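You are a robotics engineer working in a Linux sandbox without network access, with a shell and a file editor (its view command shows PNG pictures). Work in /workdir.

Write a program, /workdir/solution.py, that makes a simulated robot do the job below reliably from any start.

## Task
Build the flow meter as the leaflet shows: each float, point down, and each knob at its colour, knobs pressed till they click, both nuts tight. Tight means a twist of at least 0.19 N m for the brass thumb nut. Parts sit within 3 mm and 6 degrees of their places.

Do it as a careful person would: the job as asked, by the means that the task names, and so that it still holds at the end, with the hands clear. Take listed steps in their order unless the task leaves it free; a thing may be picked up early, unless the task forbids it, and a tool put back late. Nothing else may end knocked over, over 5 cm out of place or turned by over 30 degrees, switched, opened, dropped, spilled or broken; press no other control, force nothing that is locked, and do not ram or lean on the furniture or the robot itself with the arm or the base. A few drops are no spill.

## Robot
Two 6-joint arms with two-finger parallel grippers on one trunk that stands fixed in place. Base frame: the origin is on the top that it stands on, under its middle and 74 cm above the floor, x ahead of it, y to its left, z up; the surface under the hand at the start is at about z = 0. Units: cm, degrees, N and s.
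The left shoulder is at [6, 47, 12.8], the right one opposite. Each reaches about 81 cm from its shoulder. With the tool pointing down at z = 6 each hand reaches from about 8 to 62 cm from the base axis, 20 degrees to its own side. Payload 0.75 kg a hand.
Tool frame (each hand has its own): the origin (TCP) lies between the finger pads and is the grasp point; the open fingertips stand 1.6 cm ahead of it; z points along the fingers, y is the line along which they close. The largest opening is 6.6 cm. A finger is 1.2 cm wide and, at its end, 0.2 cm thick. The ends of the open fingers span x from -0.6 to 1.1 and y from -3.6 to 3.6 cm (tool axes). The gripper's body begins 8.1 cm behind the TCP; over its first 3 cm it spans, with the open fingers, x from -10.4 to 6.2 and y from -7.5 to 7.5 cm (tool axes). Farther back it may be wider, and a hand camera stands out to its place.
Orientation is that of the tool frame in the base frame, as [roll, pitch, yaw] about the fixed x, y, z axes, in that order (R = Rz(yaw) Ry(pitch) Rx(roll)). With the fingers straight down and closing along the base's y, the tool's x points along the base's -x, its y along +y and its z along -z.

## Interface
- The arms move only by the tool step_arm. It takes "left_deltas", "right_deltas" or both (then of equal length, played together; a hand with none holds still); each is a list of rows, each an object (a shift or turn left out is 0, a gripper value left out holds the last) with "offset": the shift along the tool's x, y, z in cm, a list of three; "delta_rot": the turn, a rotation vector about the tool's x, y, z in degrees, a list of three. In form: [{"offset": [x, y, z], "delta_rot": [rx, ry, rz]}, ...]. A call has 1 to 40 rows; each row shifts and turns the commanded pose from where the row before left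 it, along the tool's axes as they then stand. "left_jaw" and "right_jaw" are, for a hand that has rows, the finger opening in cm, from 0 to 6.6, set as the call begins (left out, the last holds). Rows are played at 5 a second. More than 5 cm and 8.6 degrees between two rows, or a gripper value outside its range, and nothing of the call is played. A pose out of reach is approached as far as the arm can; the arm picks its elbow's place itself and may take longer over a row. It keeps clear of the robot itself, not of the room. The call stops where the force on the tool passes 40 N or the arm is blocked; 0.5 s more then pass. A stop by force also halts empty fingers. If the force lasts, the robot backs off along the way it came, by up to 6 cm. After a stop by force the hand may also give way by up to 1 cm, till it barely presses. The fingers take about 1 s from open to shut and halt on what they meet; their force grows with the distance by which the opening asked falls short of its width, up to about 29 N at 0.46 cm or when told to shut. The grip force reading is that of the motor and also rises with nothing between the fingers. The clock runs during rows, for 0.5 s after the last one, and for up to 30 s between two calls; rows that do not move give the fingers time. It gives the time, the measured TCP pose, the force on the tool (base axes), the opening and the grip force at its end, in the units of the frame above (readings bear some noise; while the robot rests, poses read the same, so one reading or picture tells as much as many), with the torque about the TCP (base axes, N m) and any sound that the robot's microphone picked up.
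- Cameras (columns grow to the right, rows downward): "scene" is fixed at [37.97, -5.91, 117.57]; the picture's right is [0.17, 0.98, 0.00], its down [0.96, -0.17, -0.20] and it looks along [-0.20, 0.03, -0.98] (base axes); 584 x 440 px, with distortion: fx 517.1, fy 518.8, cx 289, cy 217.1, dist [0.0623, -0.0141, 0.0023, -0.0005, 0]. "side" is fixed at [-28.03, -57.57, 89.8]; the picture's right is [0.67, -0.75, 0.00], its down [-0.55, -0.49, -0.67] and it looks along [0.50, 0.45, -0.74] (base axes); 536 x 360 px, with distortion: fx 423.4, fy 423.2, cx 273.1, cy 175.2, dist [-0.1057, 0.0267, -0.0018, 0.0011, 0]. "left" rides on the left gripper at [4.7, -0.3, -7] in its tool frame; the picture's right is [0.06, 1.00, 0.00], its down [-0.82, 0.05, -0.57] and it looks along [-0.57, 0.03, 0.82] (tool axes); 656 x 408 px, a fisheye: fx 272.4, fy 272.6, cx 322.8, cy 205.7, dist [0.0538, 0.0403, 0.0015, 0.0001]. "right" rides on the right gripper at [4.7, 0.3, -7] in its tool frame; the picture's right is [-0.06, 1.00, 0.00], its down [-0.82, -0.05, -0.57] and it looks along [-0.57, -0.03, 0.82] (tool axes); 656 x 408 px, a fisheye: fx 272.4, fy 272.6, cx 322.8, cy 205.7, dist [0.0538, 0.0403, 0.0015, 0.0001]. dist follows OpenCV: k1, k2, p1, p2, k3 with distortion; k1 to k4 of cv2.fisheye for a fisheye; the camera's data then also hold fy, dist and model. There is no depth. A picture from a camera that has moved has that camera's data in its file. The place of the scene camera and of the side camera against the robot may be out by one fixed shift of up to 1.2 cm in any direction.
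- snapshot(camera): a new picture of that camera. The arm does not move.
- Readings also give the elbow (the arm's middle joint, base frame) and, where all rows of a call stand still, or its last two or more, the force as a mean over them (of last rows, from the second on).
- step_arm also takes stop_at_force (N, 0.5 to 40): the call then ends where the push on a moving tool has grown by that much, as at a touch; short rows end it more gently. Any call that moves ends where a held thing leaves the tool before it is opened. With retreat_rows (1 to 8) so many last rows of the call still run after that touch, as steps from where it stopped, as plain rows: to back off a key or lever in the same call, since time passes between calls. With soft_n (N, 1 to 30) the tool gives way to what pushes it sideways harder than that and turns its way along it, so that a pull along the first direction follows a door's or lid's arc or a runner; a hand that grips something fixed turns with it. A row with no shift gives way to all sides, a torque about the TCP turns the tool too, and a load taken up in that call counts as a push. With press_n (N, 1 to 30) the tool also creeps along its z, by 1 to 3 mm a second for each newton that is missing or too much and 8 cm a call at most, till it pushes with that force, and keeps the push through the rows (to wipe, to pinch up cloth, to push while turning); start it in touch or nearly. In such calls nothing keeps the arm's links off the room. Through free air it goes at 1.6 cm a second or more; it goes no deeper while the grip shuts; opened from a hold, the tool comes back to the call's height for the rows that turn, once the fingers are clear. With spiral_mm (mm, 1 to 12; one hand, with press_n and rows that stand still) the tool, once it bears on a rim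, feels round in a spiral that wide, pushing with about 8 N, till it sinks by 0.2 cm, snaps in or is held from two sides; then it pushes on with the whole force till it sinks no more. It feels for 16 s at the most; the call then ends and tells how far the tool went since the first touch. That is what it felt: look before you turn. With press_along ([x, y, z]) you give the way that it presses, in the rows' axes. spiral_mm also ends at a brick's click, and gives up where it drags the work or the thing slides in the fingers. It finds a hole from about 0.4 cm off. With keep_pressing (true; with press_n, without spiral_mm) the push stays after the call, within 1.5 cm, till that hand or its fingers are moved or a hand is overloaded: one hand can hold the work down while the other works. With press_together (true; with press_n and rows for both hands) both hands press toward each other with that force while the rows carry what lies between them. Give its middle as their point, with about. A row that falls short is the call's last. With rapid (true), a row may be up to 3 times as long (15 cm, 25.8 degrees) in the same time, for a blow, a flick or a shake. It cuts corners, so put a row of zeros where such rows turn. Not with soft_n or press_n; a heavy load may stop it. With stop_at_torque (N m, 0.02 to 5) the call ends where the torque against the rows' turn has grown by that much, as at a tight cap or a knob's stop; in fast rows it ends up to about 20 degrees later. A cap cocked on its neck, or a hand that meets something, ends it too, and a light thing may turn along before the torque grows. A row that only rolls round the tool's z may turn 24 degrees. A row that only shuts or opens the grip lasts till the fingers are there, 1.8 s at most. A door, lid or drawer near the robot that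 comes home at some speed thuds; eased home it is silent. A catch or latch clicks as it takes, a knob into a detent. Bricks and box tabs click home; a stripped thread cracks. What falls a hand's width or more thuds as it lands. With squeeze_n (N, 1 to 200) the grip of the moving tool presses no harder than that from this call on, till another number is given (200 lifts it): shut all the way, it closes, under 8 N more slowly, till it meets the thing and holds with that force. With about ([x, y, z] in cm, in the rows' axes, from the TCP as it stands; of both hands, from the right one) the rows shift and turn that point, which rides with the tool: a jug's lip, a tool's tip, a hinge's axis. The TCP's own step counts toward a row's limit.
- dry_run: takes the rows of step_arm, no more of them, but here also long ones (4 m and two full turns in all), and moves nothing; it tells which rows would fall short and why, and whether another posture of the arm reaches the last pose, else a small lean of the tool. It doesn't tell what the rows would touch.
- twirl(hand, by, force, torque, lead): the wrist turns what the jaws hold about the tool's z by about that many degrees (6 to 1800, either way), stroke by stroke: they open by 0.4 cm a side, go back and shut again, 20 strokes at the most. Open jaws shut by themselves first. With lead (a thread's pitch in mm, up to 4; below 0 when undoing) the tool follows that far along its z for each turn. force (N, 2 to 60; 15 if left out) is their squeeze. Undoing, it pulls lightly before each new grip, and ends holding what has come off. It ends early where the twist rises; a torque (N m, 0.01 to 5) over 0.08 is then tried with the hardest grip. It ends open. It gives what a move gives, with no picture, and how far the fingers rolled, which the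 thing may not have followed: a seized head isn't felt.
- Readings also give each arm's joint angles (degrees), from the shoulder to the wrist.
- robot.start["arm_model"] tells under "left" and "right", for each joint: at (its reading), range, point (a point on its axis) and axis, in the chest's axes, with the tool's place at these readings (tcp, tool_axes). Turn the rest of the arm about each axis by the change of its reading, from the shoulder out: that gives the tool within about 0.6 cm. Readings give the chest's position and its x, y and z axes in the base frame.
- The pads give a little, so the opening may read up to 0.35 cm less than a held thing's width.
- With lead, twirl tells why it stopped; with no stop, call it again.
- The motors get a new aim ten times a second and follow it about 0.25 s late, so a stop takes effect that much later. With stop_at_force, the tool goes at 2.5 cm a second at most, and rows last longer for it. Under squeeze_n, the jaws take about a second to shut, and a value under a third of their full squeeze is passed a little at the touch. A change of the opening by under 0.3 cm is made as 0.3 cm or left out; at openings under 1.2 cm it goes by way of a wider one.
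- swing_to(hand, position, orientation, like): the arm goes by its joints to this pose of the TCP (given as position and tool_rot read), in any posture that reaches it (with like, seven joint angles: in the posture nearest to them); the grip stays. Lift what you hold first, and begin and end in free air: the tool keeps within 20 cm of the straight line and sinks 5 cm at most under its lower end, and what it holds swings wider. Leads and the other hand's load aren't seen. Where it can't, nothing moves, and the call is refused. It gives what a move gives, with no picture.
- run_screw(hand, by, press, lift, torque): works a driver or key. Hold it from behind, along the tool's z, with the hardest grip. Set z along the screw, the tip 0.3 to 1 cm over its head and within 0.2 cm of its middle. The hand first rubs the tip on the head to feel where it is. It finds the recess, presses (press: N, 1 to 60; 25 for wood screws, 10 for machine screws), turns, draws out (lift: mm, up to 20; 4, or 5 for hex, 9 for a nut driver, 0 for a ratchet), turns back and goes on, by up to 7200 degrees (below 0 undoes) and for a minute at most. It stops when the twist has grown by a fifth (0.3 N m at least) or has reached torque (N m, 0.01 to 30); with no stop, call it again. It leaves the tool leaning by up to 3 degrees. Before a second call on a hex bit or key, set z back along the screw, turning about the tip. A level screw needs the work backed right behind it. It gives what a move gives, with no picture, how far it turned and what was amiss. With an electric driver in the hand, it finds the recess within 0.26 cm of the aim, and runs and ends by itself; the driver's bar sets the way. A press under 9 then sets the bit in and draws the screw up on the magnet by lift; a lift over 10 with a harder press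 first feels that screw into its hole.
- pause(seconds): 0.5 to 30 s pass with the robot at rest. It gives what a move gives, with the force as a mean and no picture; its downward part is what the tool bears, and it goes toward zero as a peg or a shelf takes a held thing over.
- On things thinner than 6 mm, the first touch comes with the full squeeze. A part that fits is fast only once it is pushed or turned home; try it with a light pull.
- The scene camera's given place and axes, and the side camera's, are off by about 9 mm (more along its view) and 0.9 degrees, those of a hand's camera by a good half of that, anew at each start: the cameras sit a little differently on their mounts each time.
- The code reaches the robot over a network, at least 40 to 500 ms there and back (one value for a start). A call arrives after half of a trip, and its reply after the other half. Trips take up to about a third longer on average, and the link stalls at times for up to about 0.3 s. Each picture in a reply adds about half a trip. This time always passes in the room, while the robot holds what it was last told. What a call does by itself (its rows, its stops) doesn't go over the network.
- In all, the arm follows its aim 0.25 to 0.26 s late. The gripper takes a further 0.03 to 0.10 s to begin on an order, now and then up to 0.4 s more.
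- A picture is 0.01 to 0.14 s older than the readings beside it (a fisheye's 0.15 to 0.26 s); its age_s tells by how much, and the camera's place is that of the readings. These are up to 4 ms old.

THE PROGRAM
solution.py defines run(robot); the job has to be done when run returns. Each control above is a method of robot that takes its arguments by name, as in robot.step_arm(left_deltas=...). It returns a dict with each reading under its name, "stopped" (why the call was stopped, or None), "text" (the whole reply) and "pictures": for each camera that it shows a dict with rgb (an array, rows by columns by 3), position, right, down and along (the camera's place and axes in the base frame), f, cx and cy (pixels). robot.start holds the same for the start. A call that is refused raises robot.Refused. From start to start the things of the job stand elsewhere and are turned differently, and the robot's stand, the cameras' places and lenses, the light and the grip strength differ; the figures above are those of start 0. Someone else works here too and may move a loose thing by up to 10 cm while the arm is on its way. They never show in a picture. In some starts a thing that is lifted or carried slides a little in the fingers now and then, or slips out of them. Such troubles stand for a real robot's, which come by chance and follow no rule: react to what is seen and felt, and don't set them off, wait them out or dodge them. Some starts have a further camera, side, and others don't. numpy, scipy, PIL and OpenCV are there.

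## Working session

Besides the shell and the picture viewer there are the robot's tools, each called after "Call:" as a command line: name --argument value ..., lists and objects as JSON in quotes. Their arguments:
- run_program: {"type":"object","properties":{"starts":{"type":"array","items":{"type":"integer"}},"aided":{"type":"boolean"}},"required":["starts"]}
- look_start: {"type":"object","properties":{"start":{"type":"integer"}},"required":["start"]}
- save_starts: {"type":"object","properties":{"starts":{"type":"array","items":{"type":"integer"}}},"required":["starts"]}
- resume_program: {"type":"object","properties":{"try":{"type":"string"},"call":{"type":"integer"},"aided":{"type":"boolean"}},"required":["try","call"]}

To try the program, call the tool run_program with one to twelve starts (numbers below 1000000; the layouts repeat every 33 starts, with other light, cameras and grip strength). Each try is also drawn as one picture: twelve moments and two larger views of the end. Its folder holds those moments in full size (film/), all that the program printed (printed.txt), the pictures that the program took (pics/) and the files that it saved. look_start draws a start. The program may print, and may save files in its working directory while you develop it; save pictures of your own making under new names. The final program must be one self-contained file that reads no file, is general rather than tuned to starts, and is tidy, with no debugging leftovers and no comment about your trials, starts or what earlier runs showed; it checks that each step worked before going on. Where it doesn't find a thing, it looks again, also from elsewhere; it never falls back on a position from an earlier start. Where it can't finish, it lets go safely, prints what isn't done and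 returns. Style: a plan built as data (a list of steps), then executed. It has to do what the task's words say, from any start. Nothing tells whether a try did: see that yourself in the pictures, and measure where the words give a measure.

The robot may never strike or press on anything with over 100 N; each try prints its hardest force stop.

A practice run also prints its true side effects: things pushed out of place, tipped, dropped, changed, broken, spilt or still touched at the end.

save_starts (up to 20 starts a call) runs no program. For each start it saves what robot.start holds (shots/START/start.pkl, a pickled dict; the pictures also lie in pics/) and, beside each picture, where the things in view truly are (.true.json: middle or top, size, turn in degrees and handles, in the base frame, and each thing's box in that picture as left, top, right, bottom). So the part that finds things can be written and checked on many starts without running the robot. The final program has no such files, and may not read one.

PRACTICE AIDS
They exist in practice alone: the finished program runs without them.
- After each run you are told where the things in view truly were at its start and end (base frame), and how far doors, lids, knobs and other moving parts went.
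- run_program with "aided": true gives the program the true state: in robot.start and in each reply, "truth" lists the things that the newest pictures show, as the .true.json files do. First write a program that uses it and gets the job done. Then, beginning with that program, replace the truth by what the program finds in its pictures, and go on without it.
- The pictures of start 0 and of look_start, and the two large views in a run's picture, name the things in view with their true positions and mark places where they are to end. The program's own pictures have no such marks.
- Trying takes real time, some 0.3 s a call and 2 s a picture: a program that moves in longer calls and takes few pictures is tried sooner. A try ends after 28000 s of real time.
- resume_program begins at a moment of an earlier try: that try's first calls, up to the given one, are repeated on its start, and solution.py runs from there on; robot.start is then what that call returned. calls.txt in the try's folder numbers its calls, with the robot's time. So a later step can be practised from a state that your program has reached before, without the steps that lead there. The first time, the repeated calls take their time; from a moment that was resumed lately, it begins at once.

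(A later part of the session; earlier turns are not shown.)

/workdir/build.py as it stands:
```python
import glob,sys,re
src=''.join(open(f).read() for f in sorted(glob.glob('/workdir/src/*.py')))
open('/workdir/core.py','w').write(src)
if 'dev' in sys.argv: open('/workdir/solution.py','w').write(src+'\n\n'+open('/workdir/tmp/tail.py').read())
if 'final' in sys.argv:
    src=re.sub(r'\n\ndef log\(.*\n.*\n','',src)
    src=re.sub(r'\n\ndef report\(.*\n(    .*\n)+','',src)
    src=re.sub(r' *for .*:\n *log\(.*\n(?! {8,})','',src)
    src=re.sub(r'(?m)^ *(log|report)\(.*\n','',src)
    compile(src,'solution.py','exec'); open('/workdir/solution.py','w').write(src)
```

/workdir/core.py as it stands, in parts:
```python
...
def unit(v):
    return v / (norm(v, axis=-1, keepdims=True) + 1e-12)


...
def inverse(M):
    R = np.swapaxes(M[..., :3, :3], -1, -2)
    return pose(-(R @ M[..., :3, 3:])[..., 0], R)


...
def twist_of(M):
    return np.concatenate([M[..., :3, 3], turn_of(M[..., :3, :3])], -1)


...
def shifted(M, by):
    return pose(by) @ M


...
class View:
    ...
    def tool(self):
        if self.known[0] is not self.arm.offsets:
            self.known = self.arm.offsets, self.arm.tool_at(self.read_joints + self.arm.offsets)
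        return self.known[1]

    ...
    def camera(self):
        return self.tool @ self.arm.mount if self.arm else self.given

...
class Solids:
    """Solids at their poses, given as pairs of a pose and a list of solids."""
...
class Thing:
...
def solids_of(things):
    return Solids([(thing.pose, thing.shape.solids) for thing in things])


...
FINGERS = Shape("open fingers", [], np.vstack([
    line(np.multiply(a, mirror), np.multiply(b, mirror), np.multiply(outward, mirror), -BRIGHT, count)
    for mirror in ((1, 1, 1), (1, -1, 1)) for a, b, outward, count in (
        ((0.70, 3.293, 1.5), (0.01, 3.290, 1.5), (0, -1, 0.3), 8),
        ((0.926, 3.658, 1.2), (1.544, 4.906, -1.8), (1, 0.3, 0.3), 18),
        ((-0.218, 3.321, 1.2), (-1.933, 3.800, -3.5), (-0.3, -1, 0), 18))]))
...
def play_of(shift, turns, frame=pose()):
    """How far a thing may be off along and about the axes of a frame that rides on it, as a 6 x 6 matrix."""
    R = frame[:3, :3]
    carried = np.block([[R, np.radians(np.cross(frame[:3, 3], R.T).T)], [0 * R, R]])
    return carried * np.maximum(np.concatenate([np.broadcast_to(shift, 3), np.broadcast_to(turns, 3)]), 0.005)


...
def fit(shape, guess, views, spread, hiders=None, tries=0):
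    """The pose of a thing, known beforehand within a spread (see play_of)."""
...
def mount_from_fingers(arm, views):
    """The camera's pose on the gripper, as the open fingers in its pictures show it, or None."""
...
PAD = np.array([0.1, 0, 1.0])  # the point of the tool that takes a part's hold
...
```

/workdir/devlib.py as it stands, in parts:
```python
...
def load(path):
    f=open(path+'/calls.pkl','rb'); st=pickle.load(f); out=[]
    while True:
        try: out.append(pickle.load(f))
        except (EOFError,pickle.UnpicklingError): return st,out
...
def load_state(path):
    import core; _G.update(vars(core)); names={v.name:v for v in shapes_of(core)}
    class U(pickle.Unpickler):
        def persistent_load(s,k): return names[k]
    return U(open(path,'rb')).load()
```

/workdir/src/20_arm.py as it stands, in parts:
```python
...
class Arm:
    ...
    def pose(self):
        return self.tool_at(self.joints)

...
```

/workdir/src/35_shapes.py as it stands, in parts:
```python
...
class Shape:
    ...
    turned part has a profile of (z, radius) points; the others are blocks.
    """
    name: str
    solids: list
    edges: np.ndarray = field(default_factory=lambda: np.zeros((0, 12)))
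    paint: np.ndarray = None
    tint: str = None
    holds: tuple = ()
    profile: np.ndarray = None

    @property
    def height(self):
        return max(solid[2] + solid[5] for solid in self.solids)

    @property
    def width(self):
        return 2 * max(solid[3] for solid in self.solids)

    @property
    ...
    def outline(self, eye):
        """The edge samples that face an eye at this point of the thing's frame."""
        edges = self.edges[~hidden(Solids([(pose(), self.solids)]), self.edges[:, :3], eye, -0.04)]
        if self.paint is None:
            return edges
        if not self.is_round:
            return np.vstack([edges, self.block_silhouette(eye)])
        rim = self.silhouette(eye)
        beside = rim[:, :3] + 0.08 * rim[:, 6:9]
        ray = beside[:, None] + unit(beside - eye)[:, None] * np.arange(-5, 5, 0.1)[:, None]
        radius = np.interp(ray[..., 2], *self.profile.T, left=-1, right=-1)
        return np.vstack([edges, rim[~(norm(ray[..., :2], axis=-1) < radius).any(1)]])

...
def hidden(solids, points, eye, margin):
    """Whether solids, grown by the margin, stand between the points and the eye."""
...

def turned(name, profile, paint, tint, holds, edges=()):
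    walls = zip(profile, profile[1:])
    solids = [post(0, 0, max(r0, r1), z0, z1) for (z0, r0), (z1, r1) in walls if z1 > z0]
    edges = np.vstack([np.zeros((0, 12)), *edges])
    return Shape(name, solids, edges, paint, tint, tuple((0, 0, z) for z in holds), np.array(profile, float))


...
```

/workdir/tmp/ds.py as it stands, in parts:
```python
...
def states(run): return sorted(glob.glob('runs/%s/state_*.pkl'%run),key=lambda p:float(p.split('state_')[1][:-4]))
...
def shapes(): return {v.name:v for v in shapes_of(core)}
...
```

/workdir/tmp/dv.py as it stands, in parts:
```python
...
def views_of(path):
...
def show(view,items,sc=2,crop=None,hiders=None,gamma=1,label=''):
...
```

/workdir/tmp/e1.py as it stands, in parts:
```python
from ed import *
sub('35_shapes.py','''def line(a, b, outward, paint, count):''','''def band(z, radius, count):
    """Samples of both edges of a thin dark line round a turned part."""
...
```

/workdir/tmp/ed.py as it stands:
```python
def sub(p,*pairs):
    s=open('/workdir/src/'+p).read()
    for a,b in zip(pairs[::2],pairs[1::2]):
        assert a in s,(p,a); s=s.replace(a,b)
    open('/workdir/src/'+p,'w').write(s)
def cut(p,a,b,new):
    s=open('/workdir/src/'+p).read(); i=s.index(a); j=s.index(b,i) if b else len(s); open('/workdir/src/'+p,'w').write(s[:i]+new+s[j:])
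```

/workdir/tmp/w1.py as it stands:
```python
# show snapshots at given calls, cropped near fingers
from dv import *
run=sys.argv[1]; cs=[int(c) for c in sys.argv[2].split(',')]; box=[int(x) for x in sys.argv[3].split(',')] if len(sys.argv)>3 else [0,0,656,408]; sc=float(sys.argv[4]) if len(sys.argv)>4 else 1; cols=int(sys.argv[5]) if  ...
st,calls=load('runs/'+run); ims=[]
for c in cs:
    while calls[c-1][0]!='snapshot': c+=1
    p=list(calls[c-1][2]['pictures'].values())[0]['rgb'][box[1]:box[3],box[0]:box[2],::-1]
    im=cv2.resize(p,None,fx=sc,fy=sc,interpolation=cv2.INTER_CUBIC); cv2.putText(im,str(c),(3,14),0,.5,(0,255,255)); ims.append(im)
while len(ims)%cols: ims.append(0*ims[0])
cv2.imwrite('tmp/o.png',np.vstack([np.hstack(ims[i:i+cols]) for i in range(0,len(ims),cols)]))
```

```bash
cd /workdir && cat > tmp/ds7.py <<'E'
from ds import *
D=pickle.load(open('tmp/hand.pkl','rb')); N=shapes()
if len(sys.argv)>2: exec(sys.argv[2])
def fits(shape,grip0,view,hiders):
    down=unit(-view.tool[2,:3]*[1,0,1]); frame=pose(PAD,np.array([np.cross(Y,down),Y,down]).T)
    def slid(by,along,swing,tries):
        grip=shifted(grip0,by*down)
        return fit(shape,view.tool@grip,[view],play_of((.08,.02,along),(.3,swing,.3),inverse(grip)@frame),hiders,tries)
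    near=slid(0,.06,1.5,300); far=max((slid(by,.25,3,600) for by in (-.5,0,.5,1,1.5)),key=lambda f:f.score)
    d=lambda f,g: twist_of(inverse(frame)@inverse(view.tool)@f.pose@inverse(g)@frame)[[0,2,4]]
    return near,far,d,down
for key in sys.argv[1].split(','):
    rows=[]
    for d in D:
        if key in d['name'] and d['call']-d['grip_call']<14:
            v=d['view']; sh=N[d['name']]; h=solids_of([Thing(N[n],w) for n,w in d['things']])
            near,far,df,down=fits(sh,d['grip'],v,h)
            r=[near.score,far.score-near.score,*df(near,d['grip']),*df(far,d['grip'])]
            for s in (.4,1.0):
                n2,f2,_,_=fits(sh,shifted(d['grip'],-s*down),v,h); r+=[f2.score-n2.score,*df(f2,d['grip'])[:2]]
            rows.append(r)
            if r[1]>.05 or abs(r[6])>.3 or abs(r[10])>.25 or abs(r[13])>.25: print('  ',d['run'][1:],d['call'],np.array(r))
    rows=np.array(rows); print(key,len(rows)); print(np.percentile(rows,[5,50,95],axis=0))
E
(python3 tmp/ds7.py tube,float > tmp/a.txt &  python3 tmp/ds7.py sleeve,knob,stopper,bar > tmp/b.txt; wait); cat tmp/a.txt tmp/b.txt
```

```text
   22_start1 355 [ 0.48  0.03 -0.16 -0.08  0.5   0.02  1.54  1.9   0.06 -0.07 -0.25  0.17 -0.05 -0.29]
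   22_start1 361 [ 0.48  0.04  0.04  0.02 -1.13 -0.09 -0.18  0.22  0.03 -0.05 -0.28  0.23 -0.09 -0.18]
   22_start1 396 [ 0.48  0.01 -0.04 -0.02 -0.03  0.05  1.75  0.68  0.04 -0.03 -0.03  0.14 -0.02 -0.04]
   22_start3 431 [ 0.51  0.02  0.01 -0.02 -0.63  0.12  1.74  1.08  0.09  0.05 -0.07  0.17  0.03 -0.04]
   22_start10 304 [ 0.49  0.06  0.02 -0.02 -0.54  0.13 -0.18 -1.19  0.05  0.16 -0.23  0.21  0.13 -0.18]
   22_start13 312 [ 0.35  0.06  0.05  0.01  3.8   0.12  1.74  1.28  0.03  0.04 -0.04  0.16  0.05 -0.05]
   22_start13 484 [ 0.4   0.05  0.04 -0.02 -0.39  0.1   1.92  1.34  0.05  0.1  -0.12  0.14  0.12 -0.14]
   22_start23 387 [ 0.37  0.18 -0.03 -0.    0.28  0.    0.55 -1.21  0.2  -0.01  0.56  0.2   0.    0.55]
   22_start23 390 [ 0.37  0.21 -0.11 -0.04  2.84  0.04  0.78 -0.32  0.24  0.04  0.79  0.2   0.04  0.78]
   22_start23 393 [ 0.37  0.22  0.02  0.01  1.76  0.05  0.8  -0.21  0.28  0.04  0.8   0.23  0.05  0.8 ]
   22_start23 396 [ 0.34  0.24  0.    0.02  3.49  0.05  0.8  -0.28  0.24  0.04  0.81  0.23  0.05  0.8 ]
tube 71
[[ 0.37 -0.   -0.07 -0.05 -0.84 -0.05 -0.19 -1.28  0.03 -0.04 -0.21  0.16 -0.04 -0.2 ]
 [ 0.49  0.02  0.02 -0.02 -0.43  0.06 -0.07 -0.61  0.07  0.06 -0.08  0.21  0.05 -0.08]
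 [ 0.6   0.12  0.05  0.01  1.46  0.12  1.64  1.16  0.21  0.13  0.32  0.26  0.13  0.3 ]]
   22_start10 402 [ 0.4   0.05 -0.   -0.02  0.14  0.08 -0.18 -0.62  0.06  0.07 -0.17  0.44  0.08 -0.18]
   22_start10 405 [ 0.42  0.07 -0.01 -0.02  0.28  0.09 -0.19 -0.85  0.05  0.07 -0.17  0.48  0.09 -0.19]
   22_start10 428 [ 0.42  0.07 -0.01 -0.02  0.04  0.03 -0.12  0.19  0.12  0.02 -0.1   0.42  0.03 -0.12]
   22_start10 458 [ 0.53  0.09  0.02 -0.02  0.49  0.1  -0.15 -0.09  0.13  0.09 -0.14  0.6   0.1  -0.15]
   22_start10 461 [ 0.49  0.13  0.02 -0.01  0.28  0.11 -0.16 -0.59  0.15  0.1  -0.14  0.61  0.11 -0.16]
   21_start5 432 [ 0.53  0.05  0.02  0.01 -0.15 -0.04  0.12  0.3   0.42 -0.05  0.13  0.56 -0.04  0.12]
   21_start5 460 [ 0.55  0.05  0.01  0.01 -0.35 -0.05  0.11  0.1   0.5  -0.05  0.12  0.57 -0.05  0.11]
   21_start8 398 [ 0.51  0.08  0.02  0.02 -0.52 -0.05  0.16 -0.07  0.44 -0.06  0.17  0.57 -0.05  0.16]
   21_start8 401 [ 0.44  0.11  0.02  0.02 -0.71 -0.08  0.25  0.26  0.46 -0.09  0.27  0.51 -0.05  0.18]
   21_start8 404 [ 0.46  0.12  0.02  0.02 -0.67 -0.08  0.24  0.3   0.47 -0.09  0.25  0.48 -0.05  0.16]
   21_start8 503 [ 0.57  0.06 -0.03  0.02 -0.95 -0.08  0.09 -0.98  0.48 -0.09  0.1   0.58 -0.08  0.09]
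   21_start8 506 [ 0.45  0.08 -0.02  0.03 -1.13 -0.08  0.12 -1.21  0.44 -0.09  0.14  0.5  -0.08  0.12]
   21_start8 509 [ 0.41  0.1  -0.02  0.02 -1.08 -0.08  0.13 -1.31  0.43 -0.09  0.14  0.48 -0.08  0.13]
   21_start8 535 [ 0.4   0.09  0.06  0.03 -0.37 -0.08  0.33  0.63  0.41 -0.05  0.26  0.41 -0.04  0.25]
float 56
[[ 0.4   0.   -0.05 -0.04 -0.77 -0.08 -0.16 -1.06  0.12 -0.09 -0.14  0.38 -0.07 -0.16]
 [ 0.51  0.02 -0.    0.   -0.05 -0.03  0.05  0.19  0.34 -0.02  0.04  0.49 -0.03  0.05]
 [ 0.63  0.1   0.04  0.02  0.55  0.09  0.23  0.77  0.49  0.07  0.19  0.6   0.09  0.17]]
   22_start3 334 [ 0.46  0.05 -0.03 -0.   -0.6  -0.03  0.09 -1.01  0.15 -0.05  0.1   0.34 -0.03  0.09]
   22_start3 368 [ 0.45  0.05 -0.03  0.03 -0.59 -0.11  0.15 -0.18  0.18 -0.12  0.16  0.33 -0.11  0.15]
   22_start3 371 [ 0.37  0.08 -0.03  0.02 -0.65 -0.12  0.15 -0.18  0.14 -0.12  0.16  0.28 -0.12  0.15]
   22_start10 269 [ 0.15  0.16 -0.04 -0.03 -0.54 -0.09  0.46 -2.66  0.24 -0.1   0.47  0.14 -0.03 -0.04]
   22_start10 272 [ 0.18  0.08 -0.03 -0.03 -0.41  0.01  0.02  3.71  0.19  0.    0.02  0.1   0.01  0.02]
   22_start10 275 [ 0.16  0.07 -0.03 -0.03 -0.24  0.01  0.03  2.4   0.14  0.    0.02  0.14  0.01  0.03]
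   21_start1 257 [ 0.33  0.17  0.05  0.05 -0.31  0.02  1.32 -0.48  0.23  0.01  1.33  0.19  0.07  1.26]
   21_start1 260 [ 0.36  0.16  0.    0.02  0.01  0.04  1.24 -0.27  0.27 -0.01  1.29  0.19  0.04  1.24]
sleeve 48
[[ 0.23 -0.   -0.03 -0.02 -1.67 -0.1  -0.09 -1.95  0.03 -0.1  -0.09  0.14 -0.1  -0.1 ]
 [ 0.54  0.01 -0.01  0.01 -0.6   0.01  0.03 -0.69  0.13  0.    0.04  0.27  0.01  0.03]
 [ 0.65  0.13  0.05  0.04  0.    0.09  0.39  0.21  0.25  0.08  0.38  0.38  0.09  0.19]]
   22_start1 121 [ 0.35  0.1   0.01  0.04 -0.53 -0.06  0.18 -0.91  0.34 -0.07  0.19  0.4  -0.06  0.18]
   22_start1 124 [ 0.33  0.08  0.    0.03 -0.45 -0.07  0.18 -0.97  0.29 -0.07  0.2   0.33 -0.07  0.18]
   22_start1 163 [ 0.42  0.07  0.02  0.04 -0.29 -0.04  0.15 -0.67  0.41 -0.02  0.11  0.35 -0.04  0.15]
   22_start3 233 [ 0.4   0.07 -0.01  0.03 -0.3  -0.08  0.15 -0.9   0.38 -0.08  0.16  0.39 -0.08  0.15]
   22_start5 157 [ 0.38  0.08  0.01  0.03 -0.58 -0.02  0.12 -1.62  0.28 -0.03  0.13  0.36 -0.02  0.12]
   22_start5 160 [ 0.48  0.06  0.01  0.04 -0.75 -0.02  0.1  -1.57  0.37 -0.02  0.11  0.46 -0.02  0.1 ]
   22_start13 121 [ 0.34  0.11  0.04  0.03 -0.58  0.02  0.08 -1.9   0.29  0.01  0.09  0.44  0.02  0.08]
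   22_start13 205 [ 0.4   0.16 -0.    0.05 -1.13 -0.03  0.26 -1.27  0.36 -0.04  0.28  0.44 -0.03  0.26]
   22_start13 208 [0.32 0.09 0.17 0.01 1.3  0.09 0.02 5.55 0.08 0.08 0.05 0.18 0.09 0.02]
   22_start13 211 [ 0.28  0.09  0.03  0.02  0.12 -0.01  0.25  0.08  0.25 -0.01  0.26  0.28 -0.01  0.25]
   22_start13 214 [0.33 0.08 0.04 0.02 0.19 0.01 0.21 1.2  0.28 0.   0.23 0.35 0.01 0.21]
   22_start23 123 [ 0.26  0.12  0.02  0.02 -0.04 -0.01  0.24  0.27  0.28 -0.01  0.26  0.3  -0.01  0.24]
   22_start23 126 [ 0.29  0.12  0.02  0.03  0.01 -0.03  0.36  0.07  0.27 -0.01  0.24  0.31 -0.03  0.36]
   21_start1 121 [ 0.39  0.05 -0.    0.03 -0.65 -0.01  0.07 -1.75  0.23 -0.02  0.08  0.44 -0.01  0.07]
   21_start1 157 [ 0.46  0.07  0.11  0.06 -0.48  0.1   0.08 -1.94  0.43  0.09  0.09  0.49  0.1   0.08]
   21_start1 160 [ 0.5   0.05  0.11  0.05 -0.24  0.11  0.06 -1.4   0.44  0.1   0.07  0.49  0.11  0.06]
   21_start5 120 [ 0.35  0.08  0.    0.03 -0.47 -0.06  0.16 -0.97  0.31 -0.06  0.17  0.32 -0.06  0.16]
   21_start5 123 [ 0.43  0.05 -0.    0.04 -0.53 -0.05  0.14 -0.83  0.34 -0.06  0.15  0.45 -0.05  0.14]
   21_start5 152 [ 0.42  0.07 -0.01  0.02 -0.52 -0.06  0.15 -1.02  0.35 -0.03  0.1   0.42 -0.06  0.15]
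   21_start8 121 [ 0.25  0.13 -0.    0.03 -0.45 -0.09  0.26 -1.45  0.28 -0.1   0.28  0.37 -0.09  0.26]
   21_start8 124 [ 0.34  0.1  -0.    0.03 -0.39 -0.08  0.21 -0.83  0.33 -0.08  0.22  0.35 -0.08  0.21]
   21_start8 158 [ 0.34  0.05 -0.    0.02 -0.4  -0.07  0.15 -0.5   0.3  -0.07  0.17  0.34 -0.07  0.15]
   21_start8 161 [ 0.4   0.06 -0.01  0.03 -0.37 -0.06  0.14 -0.67  0.35 -0.04  0.1   0.36 -0.06  0.14]
knob 67
[[ 0.29  0.   -0.01  0.   -0.72 -0.07 -0.03 -1.93  0.16 -0.07 -0.07  0.27 -0.07 -0.03]
 [ 0.42  0.04  0.01  0.02 -0.3  -0.01  0.08 -0.75  0.34 -0.01  0.08  0.39 -0.01  0.08]
 [ 0.56  0.11  0.04  0.04  0.11  0.08  0.24  0.24  0.43  0.08  0.26  0.5   0.09  0.24]]
   22_start10 520 [0.06 0.   0.04 0.01 0.14 0.01 1.67 0.14 0.04 0.04 0.01 0.02 0.04 0.01]
   22_start10 523 [ 0.05  0.03  0.03  0.01  0.08 -0.01  1.15 -0.53  0.06 -0.01  1.15  0.03 -0.03 -1.42]
   22_start10 551 [ 0.04  0.   -0.04 -0.05 -0.22 -0.01 -0.07 -0.82 -0.01 -0.01 -0.06  0.02  0.05 -1.41]
   22_start10 554 [ 0.04  0.02  0.03  0.01  0.23  0.   -1.15  0.38  0.02 -0.03 -0.99  0.    0.04 -1.19]
   22_start10 557 [ 0.05  0.06 -0.03 -0.05 -0.13  0.09  0.7   3.37  0.05  0.09  0.7   0.04  0.09  0.7 ]
   22_start23 724 [ 0.36  0.04 -0.01 -0.01  0.58 -0.03  0.47  2.13  0.16 -0.   -0.07  0.33 -0.   -0.08]
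stopper 45
[[ 0.05 -0.   -0.02 -0.02 -0.4  -0.02 -0.09 -0.81  0.04 -0.02 -0.11  0.03 -0.02 -0.98]
 [ 0.42  0.    0.01 -0.   -0.05  0.01 -0.   -0.23  0.19  0.01 -0.02  0.31  0.02 -0.02]
 [ 0.64  0.03  0.04  0.02  0.3   0.06  0.65  1.44  0.38  0.06  0.11  0.51  0.07  0.09]]
   21_start8 681 [  0.02   0.1   -0.06   0.02  -0.64   0.12  -0.66 -13.68   0.1    0.1   -0.67   0.1    0.12  -0.66]
   21_start8 685 [ 0.01  0.05 -0.   -0.   -0.11  0.27  1.19  3.55  0.07  0.01 -0.75  0.03  0.3  -1.68]
   21_start8 688 [  0.02   0.06   0.    -0.    -0.21   0.01  -1.06 -10.04   0.05  -0.04   0.14   0.02   0.01  -1.06]
bar 11
[[  0.02  -0.    -0.1   -0.01  -0.43  -0.1   -0.86 -11.86   0.05  -0.1   -0.71   0.02  -0.1   -1.37]
 [  0.53   0.     0.     0.01  -0.2    0.04   0.01  -0.2    0.1    0.04   0.01   0.46   0.04  -0.01]
 [  0.6    0.08   0.07   0.02   0.14   0.2    0.6    1.86   0.24   0.09   0.08   0.52   0.21   0.02]]
```

```bash
cd /workdir && cat > tmp/e2.py <<'E'
from ed import *
sub('35_shapes.py','''        edges = self.edges[~hidden(Solids([(pose(), self.solids)]), self.edges[:, :3], eye, -0.04)]
''','''        edges = self.edges
        if not self.is_clear:
            edges = edges[~hidden(Solids([(pose(), self.solids)]), edges[:, :3], eye, -0.04)]
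''','''    profile: np.ndarray = None
''','''    profile: np.ndarray = None
    is_clear: bool = False
''','''def turned(name, profile, paint, tint, holds, edges=()):''','''def turned(name, profile, paint, tint, holds, edges=(), is_clear=False):''',
'''tuple((0, 0, z) for z in holds), np.array(profile, float))''','''tuple((0, 0, z) for z in holds), np.array(profile, float), is_clear)''')
E
python3 tmp/e2.py; python3 build.py
(python3 tmp/ds7.py tube 'N["tube"]=turned("tube",[(0,1),(9,1)],ANY,"light",[7.6],[band(7,1,24)],True)' > tmp/a.txt &  python3 tmp/ds7.py tube 'N["tube"]=turned("tube",[(0,1),(9,1)],ANY,"light",[7.6],[band(7,1,24),ring(0,0,9,.71,-BRIGHT,20),band(4.5,1,10)],True)' > tmp/b.txt; wait); cat tmp/a.txt tmp/b.txt; python3 tmp/w1.py 022_start10 265,269,272,513,520,523 230,60,430,330 2 3
```

```text
   22_start1 355 [ 0.46  0.05 -0.16 -0.1   0.62 -0.05 -0.29  0.15  0.02 -0.06 -0.28  0.19 -0.05 -0.29]
   22_start1 358 [ 0.41  0.07  0.04  0.03 -1.16 -0.02 -0.31 -0.03  0.02 -0.03 -0.3   0.27 -0.02 -0.31]
   22_start1 361 [ 0.46  0.08  0.04  0.03 -1.15 -0.07 -0.25  0.22  0.02 -0.05 -0.27  0.28 -0.07 -0.25]
   22_start1 396 [ 0.45  0.03 -0.04 -0.03  0.01  0.07 -0.25 -0.46  0.02  0.07 -0.24  0.14  0.07 -0.25]
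   22_start1 399 [ 0.48  0.05 -0.04 -0.05  0.12  0.06 -0.2  -0.36  0.05  0.05 -0.19  0.29  0.06 -0.2 ]
   22_start1 402 [ 0.46  0.05 -0.04 -0.04  0.1   0.06 -0.2  -0.36  0.05  0.05 -0.19  0.29  0.06 -0.2 ]
   22_start3 473 [ 0.54  0.01 -0.07 -0.06 -0.12  0.03 -0.22 -0.5   0.03  0.05 -0.25  0.29  0.06 -0.26]
   22_start5 318 [ 0.51  0.06 -0.01 -0.04 -0.27  0.09 -0.2  -0.83  0.01  0.08 -0.18  0.24  0.09 -0.2 ]
   22_start10 304 [ 0.48  0.07  0.   -0.02 -0.46  0.14 -0.21 -1.24  0.03  0.16 -0.25  0.25  0.14 -0.21]
   22_start10 307 [ 0.48  0.06  0.01 -0.02 -0.57  0.13 -0.21 -1.24  0.03  0.16 -0.26  0.2   0.13 -0.21]
   22_start10 335 [ 0.5   0.06  0.04 -0.04 -0.47  0.12 -0.15 -0.9   0.04  0.14 -0.2   0.31  0.12 -0.15]
   22_start13 373 [ 0.44  0.05  0.01 -0.02 -0.34  0.14 -0.22 -1.12  0.05  0.13 -0.21  0.24  0.14 -0.22]
   22_start13 376 [ 0.41  0.08  0.01 -0.02 -0.59  0.12 -0.18 -1.71  0.25  0.11 -0.17  0.22  0.12 -0.18]
   22_start23 387 [ 0.41  0.16  0.19  0.08 -1.61  0.06  0.4  -1.42  0.22  0.05  0.42  0.24  0.06  0.4 ]
   22_start23 390 [ 0.34  0.22  0.02  0.01  1.7   0.05  0.72 -0.27  0.27  0.07  0.67  0.22  0.05  0.72]
   22_start23 393 [ 0.34  0.23 -0.02 -0.    2.06  0.05  0.78 -0.21  0.29  0.05  0.78  0.23  0.05  0.78]
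   22_start23 396 [ 0.3   0.29 -0.   -0.01  1.94  0.07  0.71 -0.31  0.31  0.07  0.72  0.24  0.07  0.71]
   22_start23 429 [ 0.42  0.08  0.03 -0.09 -1.31  0.11 -0.17 -1.61  0.01  0.12 -0.18  0.29  0.11 -0.17]
   22_start23 432 [ 0.58  0.06  0.03 -0.1  -0.99  0.1  -0.16 -1.4   0.02  0.12 -0.17  0.32  0.1  -0.16]
tube 71
[[ 0.39  0.   -0.07 -0.09 -1.09 -0.03 -0.24 -1.46  0.01 -0.04 -0.26  0.2  -0.03 -0.25]
 [ 0.5   0.03  0.01 -0.03 -0.38  0.07 -0.14 -0.71  0.05  0.07 -0.14  0.24  0.07 -0.14]
 [ 0.57  0.12  0.04  0.01  0.38  0.13  0.23 -0.12  0.28  0.15  0.23  0.31  0.13  0.22]]
   22_start1 355 [ 0.44  0.04 -0.15 -0.09  0.5  -0.07 -0.27  0.2   0.03 -0.07 -0.26  0.19 -0.07 -0.27]
   22_start1 396 [ 0.43  0.02 -0.03 -0.02 -0.09  0.08 -0.21 -0.63  0.    0.11 -0.27  0.19  0.11 -0.29]
   22_start5 318 [ 0.5   0.06  0.01 -0.03 -0.59  0.11 -0.21 -0.93  0.02  0.1  -0.2   0.24  0.11 -0.21]
   22_start23 387 [ 0.44  0.09  0.21  0.11 -1.86  0.03  0.48 -1.35  0.26  0.05  0.45  0.21  0.03  0.48]
   22_start23 390 [ 0.32  0.22  0.06  0.02  1.38  0.02  0.81 -0.18  0.27  0.04  0.79  0.25  0.07  0.74]
   22_start23 393 [ 0.28  0.27  0.04  0.01  1.58  0.08  0.76 -0.4   0.32  0.06  0.79  0.27  0.08  0.76]
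   22_start23 396 [ 0.25  0.31  0.06  0.01  1.4   0.05  0.8  -0.3   0.33  0.05  0.8   0.28  0.05  0.8 ]
   22_start23 429 [ 0.41  0.06  0.03 -0.07 -1.08  0.12 -0.17 -1.59 -0.01  0.13 -0.18  0.26  0.12 -0.17]
   22_start23 435 [ 0.52  0.05  0.01 -0.06 -0.97  0.11 -0.15 -1.55  0.02  0.11 -0.15  0.31  0.11 -0.15]
tube 71
[[ 0.38  0.   -0.09 -0.08 -0.86 -0.05 -0.21 -1.5   0.02 -0.04 -0.24  0.19 -0.05 -0.23]
 [ 0.48  0.02  0.02 -0.02 -0.58  0.08 -0.13 -0.85  0.04  0.09 -0.14  0.26  0.08 -0.13]
 [ 0.56  0.08  0.06  0.01  0.45  0.13  0.27 -0.23  0.26  0.15  0.26  0.3   0.14  0.27]]
```

View /workdir/tmp/o.png

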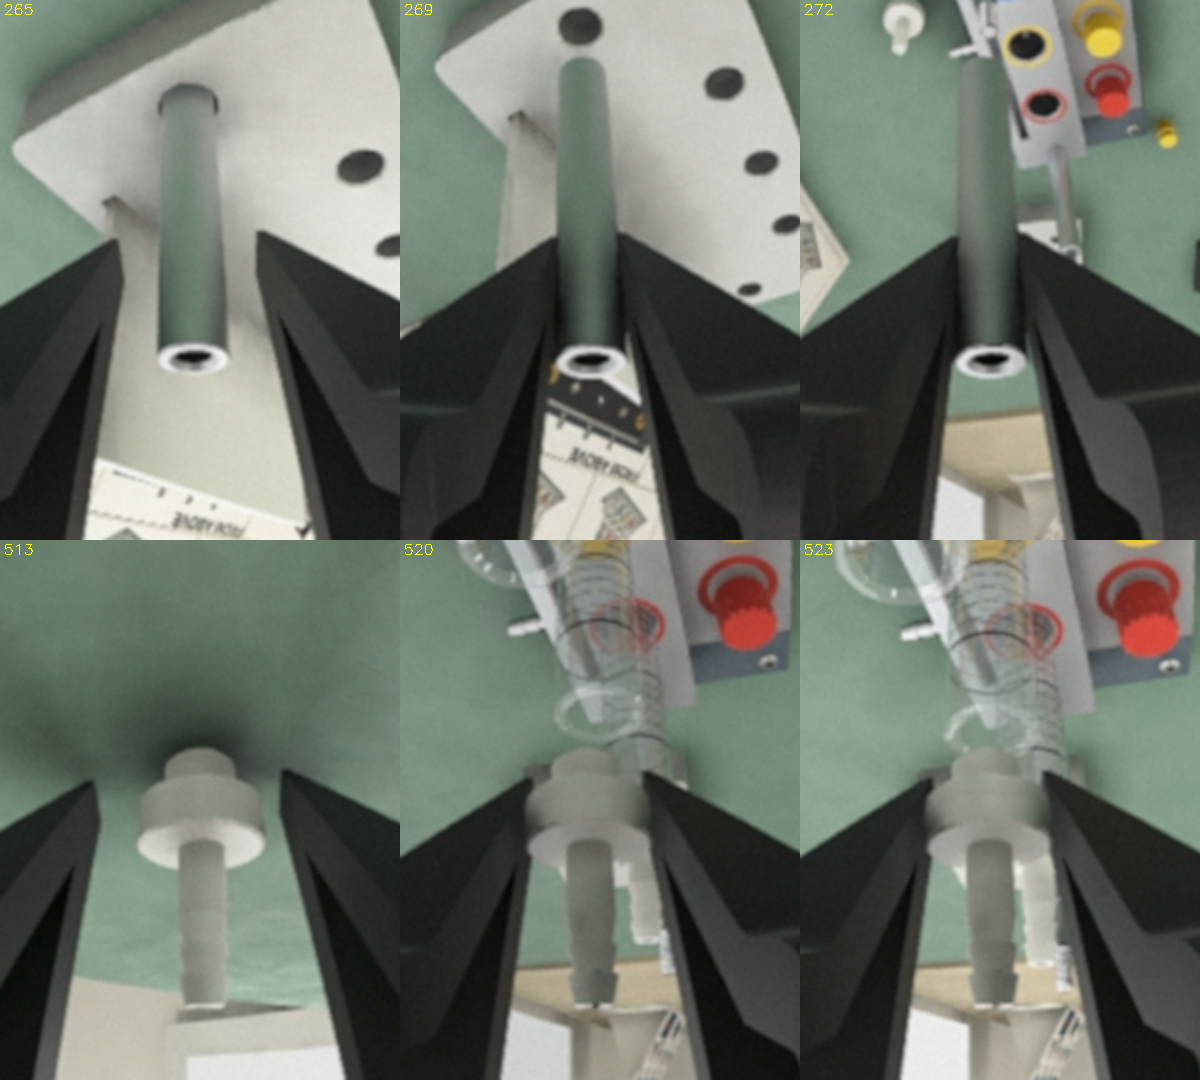

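```bash
cd /workdir && grep -E '^ (25[89]|2[678][0-9]|50[5-9]|5[123][0-9]) ' runs/022_start10/log.txt | cut -c1-150; (python3 tmp/ds7.py stopper 'N["stopper"].paint=ANY' > tmp/a.txt &  python3 tmp/ds7.py stopper 'N["stopper"].paint=2.5*GREY' > tmp/b.txt; wait); cat tmp/a.txt tmp/b.txt
```

```text
 258   428   rack 0.93/91 [ 0.15  0.3   0.01 -0.   -0.    0.16]
 258   428   sleeve 0.72/42 [ 0.35  0.01  0.01  0.11 -0.31  0.16]
 265   436   rack 0.89/81 [ 0.2   0.34  0.01 -0.04 -0.01  0.16]
 265   436   sleeve 0.68/39 [ 0.38 -0.03 -0.   -0.07 -1.55  0.16]
 266   438   grip off [ 0.47 -0.18  0.09 -0.29 -1.78  0.36] width 1.15 force 31.8
 269   441   load 0.23/16 [ 0.04 -0.02 -0.01  0.42  1.08 -0.13] w 1.15 | err [0.42 0.38 0.1 ] tilt 0/0
 269   441   load 0.60/42 [-0.36 -0.06  0.52  0.83  4.17 -0.21] w 1.15 | err [ 0.73  0.66 -0.26] tilt 3/0
 272   446   load 0.54/37 [ 0.02 -0.02 -0.04  0.16  1.35 -0.01] w 1.15 | err [ 0.14  0.49 -0.18] tilt 2/3
 272   446   load 0.59/41 [ 0.06 -0.02 -0.09  0.24  2.74 -0.04] w 1.15 | err [ 0.12  0.36 -0.17] tilt 3/3
 272   446   meter 0.90/192 [-0.02  0.09  0.06 -0.07 -0.03  0.04]
 275   449   load 0.57/40 [ 0.02 -0.   -0.02  0.06  0.5  -0.02] w 1.15 | err [ 0.14  0.51 -0.14] tilt 1/4
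 275   449   load 0.57/40 [ 0.05 -0.   -0.06  0.05  0.33 -0.01] w 1.15 | err [ 0.13  0.47 -0.12] tilt 0/4
 275   449   meter 0.90/181 [ 0.02  0.12  0.07 -0.09  0.01 -0.01]
 277   452   settled [-0.03  0.02 11.84 -0.25 -0.12] F [3.2, 9.5, 2.3] 1.11 
 278   453   plunged [ 0.01 -0.01 10.91  0.11 -0.08] F [2.4, 6.9, 2.7] 1.11 
 280   458   push 5 [ 1.   -0.01  1.25 -0.16 -2.72] F [4.2, 11.6, 3.5] 1.11 
 281   459   push 12 [ 0.94 -0.05  0.75 -0.46 -2.35] F [5.5, 16.9, 7.3] 1.11 
 282   460   push 16 [ 0.87 -0.11  0.11 -1.05 -1.91] F [8.8, 22.1, 8.6] 1.11 
 283   461   release [ 0.89 -0.1  -0.02 -0.96 -1.9 ] F [3.9, 8.0, 0.2] 1.11 
 287   466   seat 0.65/44 [-0.01  0.09  0.11  0.83  0.15  0.  ] | err [0.1  0.17 0.21] tilt 1/0
 287   466 STEP 5 real 443
 289   475 tube left cost 0.7 final True lean 0 0 at [33.93 34.93  4.99] opening 3.4
 506   749   stopper 0.85/59 [ 0.14  0.15 -0.01  0.05 -0.07  0.  ] | err [ 0.59 -0.04  0.11] tilt 0/0
 513   757   stopper 0.68/53 [ 0.02  0.06 -0.02  0.05 -0.04  0.  ] | err [ 0.65 -0.01  0.09] tilt 0/0
 514   758   grip off [-0.04  0.13  0.06  0.27  0.13 -0.07] width 2.15 force 32.2
 517   761   load 0.19/13 [ 0.03 -0.01 -0.01 -0.02  0.18  0.01] w 2.15 | err [0.64 0.03 0.13] tilt 0/0
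 517   761   load 0.24/15 [-0.35 -0.01  0.8   0.04 -8.47 -0.03] w 2.15 | err [ 1.07 -0.39 -0.4 ] tilt 9/0
 520   770   load 0.13/10 [-0.04 -0.    0.03  0.   -0.24 -0.  ] w 2.15 | err [-0.04  0.43  0.19] tilt 1/1
 520   770   load 0.20/14 [ 0.18 -0.01 -0.24 -0.01 -4.01  0.  ] w 2.15 | err [-0.14  0.05  0.32] tilt 3/1
 520   770   meter 0.91/95 [ 0.04  0.16  0.07 -0.1   0.05 -0.02]
 523   773   load 0.13/9 [ 0.03 -0.   -0.01 -0.01  0.12  0.  ] w 2.15 | err [0.04 0.36 0.22] tilt 1/1
 523   773   load 0.19/13 [ 0.12 -0.   -0.12 -0.01 -5.71  0.01] w 2.15 | err [-0.01  0.14  0.26] tilt 5/1
 523   773   meter 0.91/92 [ 0.06  0.17  0.11 -0.07  0.07 -0.01]
 530   781   settled [ 0.03 -0.03  1.25  0.09 -0.23] F [3.9, 10.3, 1.7] 2.15 
 531   783   plunged [ 0.11  0.01  0.16 -0.06 -0.46] F [1.1, 5.3, 1.8] 2.15 
 532   784   push 5 [ 0.07  0.17  0.08 -0.15 -0.37] F [-2.0, -4.0, 6.8] 2.15 
 533   785   push 12 [-0.07  0.21  0.09 -0.35 -0.19] F [2.3, 7.9, 16.9] 2.15 
 534   786   push 16 [-0.41  0.23  0.05 -0.79  0.55] F [2.4, 10.3, 20.8] 2.15 
 535   788   release [-0.38  0.21  0.07 -0.95  0.43] F [0.5, 4.7, 3.7] 2.15 
 539   792   seat 0.66/46 [-0.02 -0.02  0.02 -0.32 -0.01  0.  ] | err [0.06 0.18 0.17] tilt 0/0
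 539   792 STEP 13 real 773
   22_start1 561 [ 0.46  0.07 -0.01  0.04 -0.03 -0.05  0.1  -1.04  0.4  -0.06  0.11  0.35 -0.05  0.1 ]
   22_start10 520 [ 0.09  0.06  0.01  0.06 -0.37  0.02  0.09 -2.46  0.07  0.01  0.09  0.09  0.02  0.09]
   22_start10 554 [ 0.12 -0.01  0.04  0.    0.18  0.02  0.01  0.73  0.   -0.03  1.18  0.02 -0.02 -1.38]
   22_start10 557 [ 0.09  0.04 -0.04 -0.01 -0.54  0.1   1.3   2.93  0.    0.   -0.48  0.1   0.01 -0.48]
   22_start23 724 [ 0.43  0.02 -0.01 -0.    0.26 -0.04  0.45  2.17  0.16 -0.04  0.49  0.32 -0.02  0.23]
stopper 45
[[ 0.11 -0.   -0.03 -0.03 -0.44 -0.05 -0.08 -1.77  0.02 -0.05 -0.09  0.09 -0.04 -0.1 ]
 [ 0.54  0.01  0.    0.   -0.04  0.    0.01 -0.32  0.25  0.   -0.    0.36  0.   -0.  ]
 [ 0.63  0.05  0.04  0.04  0.26  0.06  0.16  1.88  0.41  0.06  0.15  0.48  0.06  0.11]]
   22_start23 724 [ 0.06  0.01 -0.01  0.   -0.62  0.12 -0.37 -1.25 -0.02  0.11 -0.29  0.05  0.12 -0.37]
   21_start8 564 [ 0.02  0.    0.01  0.    0.    0.06 -0.07 -0.23  0.02 -0.01  0.04  0.03 -0.07 -1.85]
stopper 45
[[ 0.03 -0.   -0.02 -0.02 -0.57 -0.07 -0.08 -1.34  0.02 -0.08 -0.11  0.03 -0.06 -0.16]
 [ 0.3   0.    0.01  0.    0.01  0.01  0.   -0.14  0.15  0.    0.01  0.29  0.01 -0.  ]
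 [ 0.51  0.02  0.03  0.03  0.36  0.06  0.13  0.67  0.34  0.06  0.14  0.51  0.06  0.11]]
```

```bash
cd /workdir && cat > tmp/ds8.py <<'E'
from ds import *
D=pickle.load(open('tmp/hand.pkl','rb')); N=shapes()
from collections import defaultdict
G=defaultdict(list); A={}
for d in D:
    if d['call']-d['grip_call']<14 and any(k in d['name'] for k in('knob','float','stopper','sleeve','tube')):
        v=d['view']; sh=N[d['name']]
        f=fit(sh,v.tool@d['grip'],[v],play_of((.1,.15,.1),(1,1.5,.3),inverse(d['grip'])@pose(PAD)),None,1000)
        if f.support>.5: G[d['run'],v.arm.side].append(twist_of(pose(-PAD)@inverse(v.tool)@f.pose@inverse(d['grip'])@pose(PAD))[:5]); A[d['run'],v.arm.side]=v.arm
for k in G:
    a=A[k]; print(k[0][1:],k[1][0],len(G[k]),np.median(G[k],0),'sd',np.std(G[k],0),'seen',None if a.seen_mount is None else twist_of(a.mount@inverse(a.seen_mount)))
E
python3 tmp/ds8.py
```

```text
22_start1 l 33 [-0.01  0.01  0.02  0.1  -0.26] sd [0.04 0.02 0.05 0.27 0.51] seen [-0.04  0.01  0.01  0.15 -0.08  0.08]
22_start1 r 8 [ 0.    0.02  0.01  0.05 -0.49] sd [0.02 0.01 0.01 0.12 0.37] seen [-0.05  0.02  0.01 -0.17 -0.03  0.03]
22_start3 l 24 [-0.01  0.   -0.01 -0.02 -0.22] sd [0.03 0.01 0.04 0.2  0.46] seen [-0.06  0.02  0.05  0.18 -0.03  0.02]
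22_start3 r 12 [-0.    0.04  0.02  0.13 -0.56] sd [0.02 0.01 0.02 0.2  0.25] seen [-0.05  0.04  0.14 -0.03  0.01 -0.08]
22_start5 l 23 [ 0.02  0.02  0.01 -0.05 -0.41] sd [0.02 0.01 0.04 0.28 0.29] seen [-0.07  0.02  0.03  0.19  0.   -0.06]
22_start5 r 3 [ 0.02  0.03  0.01  0.33 -0.41] sd [0.01 0.   0.01 0.06 0.18] seen [-0.09  0.03  0.12 -0.1   0.12 -0.03]
22_start10 l 33 [ 0.01  0.05 -0.    0.02 -0.23] sd [0.02 0.01 0.04 0.42 0.43] seen [-0.02  0.05  0.01  0.29 -0.11 -0.15]
22_start10 r 4 [-0.01 -0.12 -0.01  0.54 -0.65] sd [0.03 0.01 0.02 0.31 0.86] seen [ 0.28  0.23 -0.54  0.27 -0.15  0.21]
22_start13 l 27 [ 0.01  0.04  0.03  0.04 -0.52] sd [0.03 0.03 0.04 0.3  0.42] seen [-0.07  0.03  0.03  0.2  -0.01  0.01]
22_start13 r 3 [ 0.    0.02  0.03 -0.13 -1.82] sd [0.01 0.   0.01 0.06 0.14] seen [-0.05  0.02  0.03 -0.21 -0.17 -0.1 ]
22_start23 r 23 [-0.    0.02 -0.01  0.15 -0.05] sd [0.02 0.   0.04 0.19 0.57] seen [-0.06  0.02  0.06 -0.14  0.05  0.05]
22_start23 l 13 [-0.01  0.01 -0.02 -0.02 -0.17] sd [0.07 0.01 0.05 0.36 0.62] seen [-0.07  0.   -0.01  0.17  0.02  0.18]
21_start1 l 8 [ 0.02  0.02  0.05  0.02 -0.44] sd [0.04 0.   0.03 0.11 0.48] seen [-0.03  0.01  0.03  0.16 -0.11  0.07]
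21_start1 r 1 [-0.    0.03  0.04  0.19  0.25] sd [0. 0. 0. 0. 0.] seen [-0.08  0.03  0.01 -0.14  0.03  0.02]
21_start5 l 22 [ 0.01  0.    0.02  0.09 -0.3 ] sd [0.02 0.01 0.03 0.36 0.29] seen [-0.05  0.    0.03  0.15 -0.04 -0.03]
21_start5 r 6 [ 0.02  0.01 -0.    0.07 -0.38] sd [0.01 0.01 0.02 0.12 0.16] seen [-0.11  0.02  0.14 -0.17  0.13 -0.01]
21_start8 l 21 [-0.01  0.01  0.05  0.09 -0.34] sd [0.03 0.01 0.05 0.36 0.31] seen [-0.05  0.    0.    0.17 -0.02 -0.02]
21_start8 r 6 [ 0.01  0.02  0.04 -0.21 -0.81] sd [0.02 0.01 0.02 0.15 0.49] seen [-0.06  0.02 -0.01 -0.13 -0.05 -0.06]
```

```bash
cd /workdir && cat > tmp/m1.py <<'E'
from ds import *
ims=[]
for run in sys.argv[1:]:
    st,A,V=views_of('runs/'+run); b,k,n=load_state(states(run)[0])
    for arm in b.arms:
        a=A[arm.side]; sw=[v for v in V if v.arm is a][:10]
        m=mount_from_fingers(a,sw[2::2])
        still=[copy.copy(v) for v in sw[2::2]]
        for v in still: v.read_joints,v.known=sw[2].read_joints,sw[2].known
        f=fit(FINGERS,still[0].tool,still,play_of(.45,.6),tries=6000)
        w=still[0].camera@inverse(arm.mount); g=fit(FINGERS,w,still,play_of(.1,.3),tries=300)
        print(run,arm.side,'support %.2f'%f.support,twist_of(inverse(still[0].tool)@f.pose),'| from calibrated %.2f'%g.support,twist_of(inverse(still[0].tool)@g.pose),'cal',twist_of(inverse(still[0].tool)@w))
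        if run.endswith('10') and arm.side=='right': ims=[show(still[i],[(FINGERS,f.pose),(FINGERS,g.pose)],2.5,(380,200)) for i in range(4)]
cv2.imwrite('tmp/o.png',np.vstack([np.hstack(ims[:2]),np.hstack(ims[2:])]))
E
python3 tmp/m1.py 022_start{10,1,3,5,13,23} 021_start8
```

```text
022_start10 left support 0.96 [-0.53  0.41  0.91  0.44  0.33 -0.37] | from calibrated 0.96 [-0.53  0.41  0.92  0.42  0.37 -0.38] cal [-0.51  0.36  0.9   0.15  0.43 -0.21]
022_start10 right support 0.78 [-1.25  0.21  0.34  0.55 -0.31  2.19] | from calibrated 0.87 [-1.6  -0.12  1.25  0.51 -0.25  0.23] cal [-1.52 -0.03  0.88  0.28 -0.17  1.98]
022_start1 left support 0.95 [-0.39  0.12  0.34  0.16  0.06  0.63] | from calibrated 0.95 [-0.39  0.12  0.34  0.16  0.08  0.63] cal [-0.35  0.11  0.33  0.01  0.14  0.55]
022_start1 right support 0.94 [ 0.18 -0.09  0.09 -0.4   0.34  0.15] | from calibrated 0.94 [ 0.18 -0.09  0.09 -0.39  0.36  0.16] cal [ 0.23 -0.11  0.08 -0.22  0.37  0.12]
022_start3 left support 0.94 [-0.56 -0.56  0.88  0.62  0.16  0.47] | from calibrated 0.94 [-0.56 -0.56  0.88  0.62  0.18  0.48] cal [-0.5  -0.57  0.83  0.44  0.19  0.45]
022_start3 right support 0.92 [ 0.58 -0.21 -0.55  0.08  0.16 -0.1 ] | from calibrated 0.92 [ 0.58 -0.21 -0.56  0.08  0.17 -0.1 ] cal [ 0.63 -0.26 -0.69  0.11  0.15 -0.02]
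022_start5 left support 0.95 [-0.58  0.15  1.07 -0.29 -0.1   0.09] | from calibrated 0.95 [-0.58  0.15  1.08 -0.33 -0.1   0.07] cal [-0.51  0.13  1.05 -0.48 -0.1   0.15]
022_start5 right support 0.95 [ 0.5   0.06 -0.74 -0.51 -0.04  0.13] | from calibrated 0.95 [ 0.5   0.06 -0.74 -0.51 -0.06  0.13] cal [ 0.59  0.03 -0.86 -0.41 -0.16  0.16]
022_start13 left support 0.95 [ 0.13  0.4   0.2  -0.19  0.07  0.19] | from calibrated 0.95 [ 0.13  0.4   0.2  -0.23  0.08  0.17] cal [ 0.2   0.38  0.17 -0.39  0.08  0.19]
022_start13 right support 0.91 [-0.58  0.    0.56 -0.18  0.21 -0.32] | from calibrated 0.91 [-0.58  0.    0.56 -0.15  0.27 -0.3 ] cal [-0.52 -0.02  0.53  0.03  0.38 -0.22]
022_start23 left support 0.94 [-0.08  0.3   0.2  -0.1  -0.07  0.8 ] | from calibrated 0.94 [-0.08  0.3   0.2  -0.13 -0.07  0.78] cal [-0.01  0.3   0.21 -0.27 -0.09  0.62]
022_start23 right support 0.94 [ 0.67  0.2  -0.02 -0.11  0.92  0.12] | from calibrated 0.94 [ 0.67  0.2  -0.02 -0.1   0.95  0.12] cal [ 0.73  0.18 -0.09  0.02  0.87  0.06]
021_start8 left support 0.96 [ 0.07  0.06  0.38  0.08 -0.13  0.04] | from calibrated 0.95 [ 0.07  0.06  0.38  0.06 -0.13  0.03] cal [ 0.12  0.05  0.38 -0.08 -0.11  0.06]
021_start8 right support 0.90 [-0.59  0.91  0.86 -0.63  0.26 -0.61] | from calibrated 0.90 [-0.59  0.91  0.87 -0.65  0.29 -0.62] cal [-0.53  0.89  0.87 -0.51  0.3  -0.54]
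```

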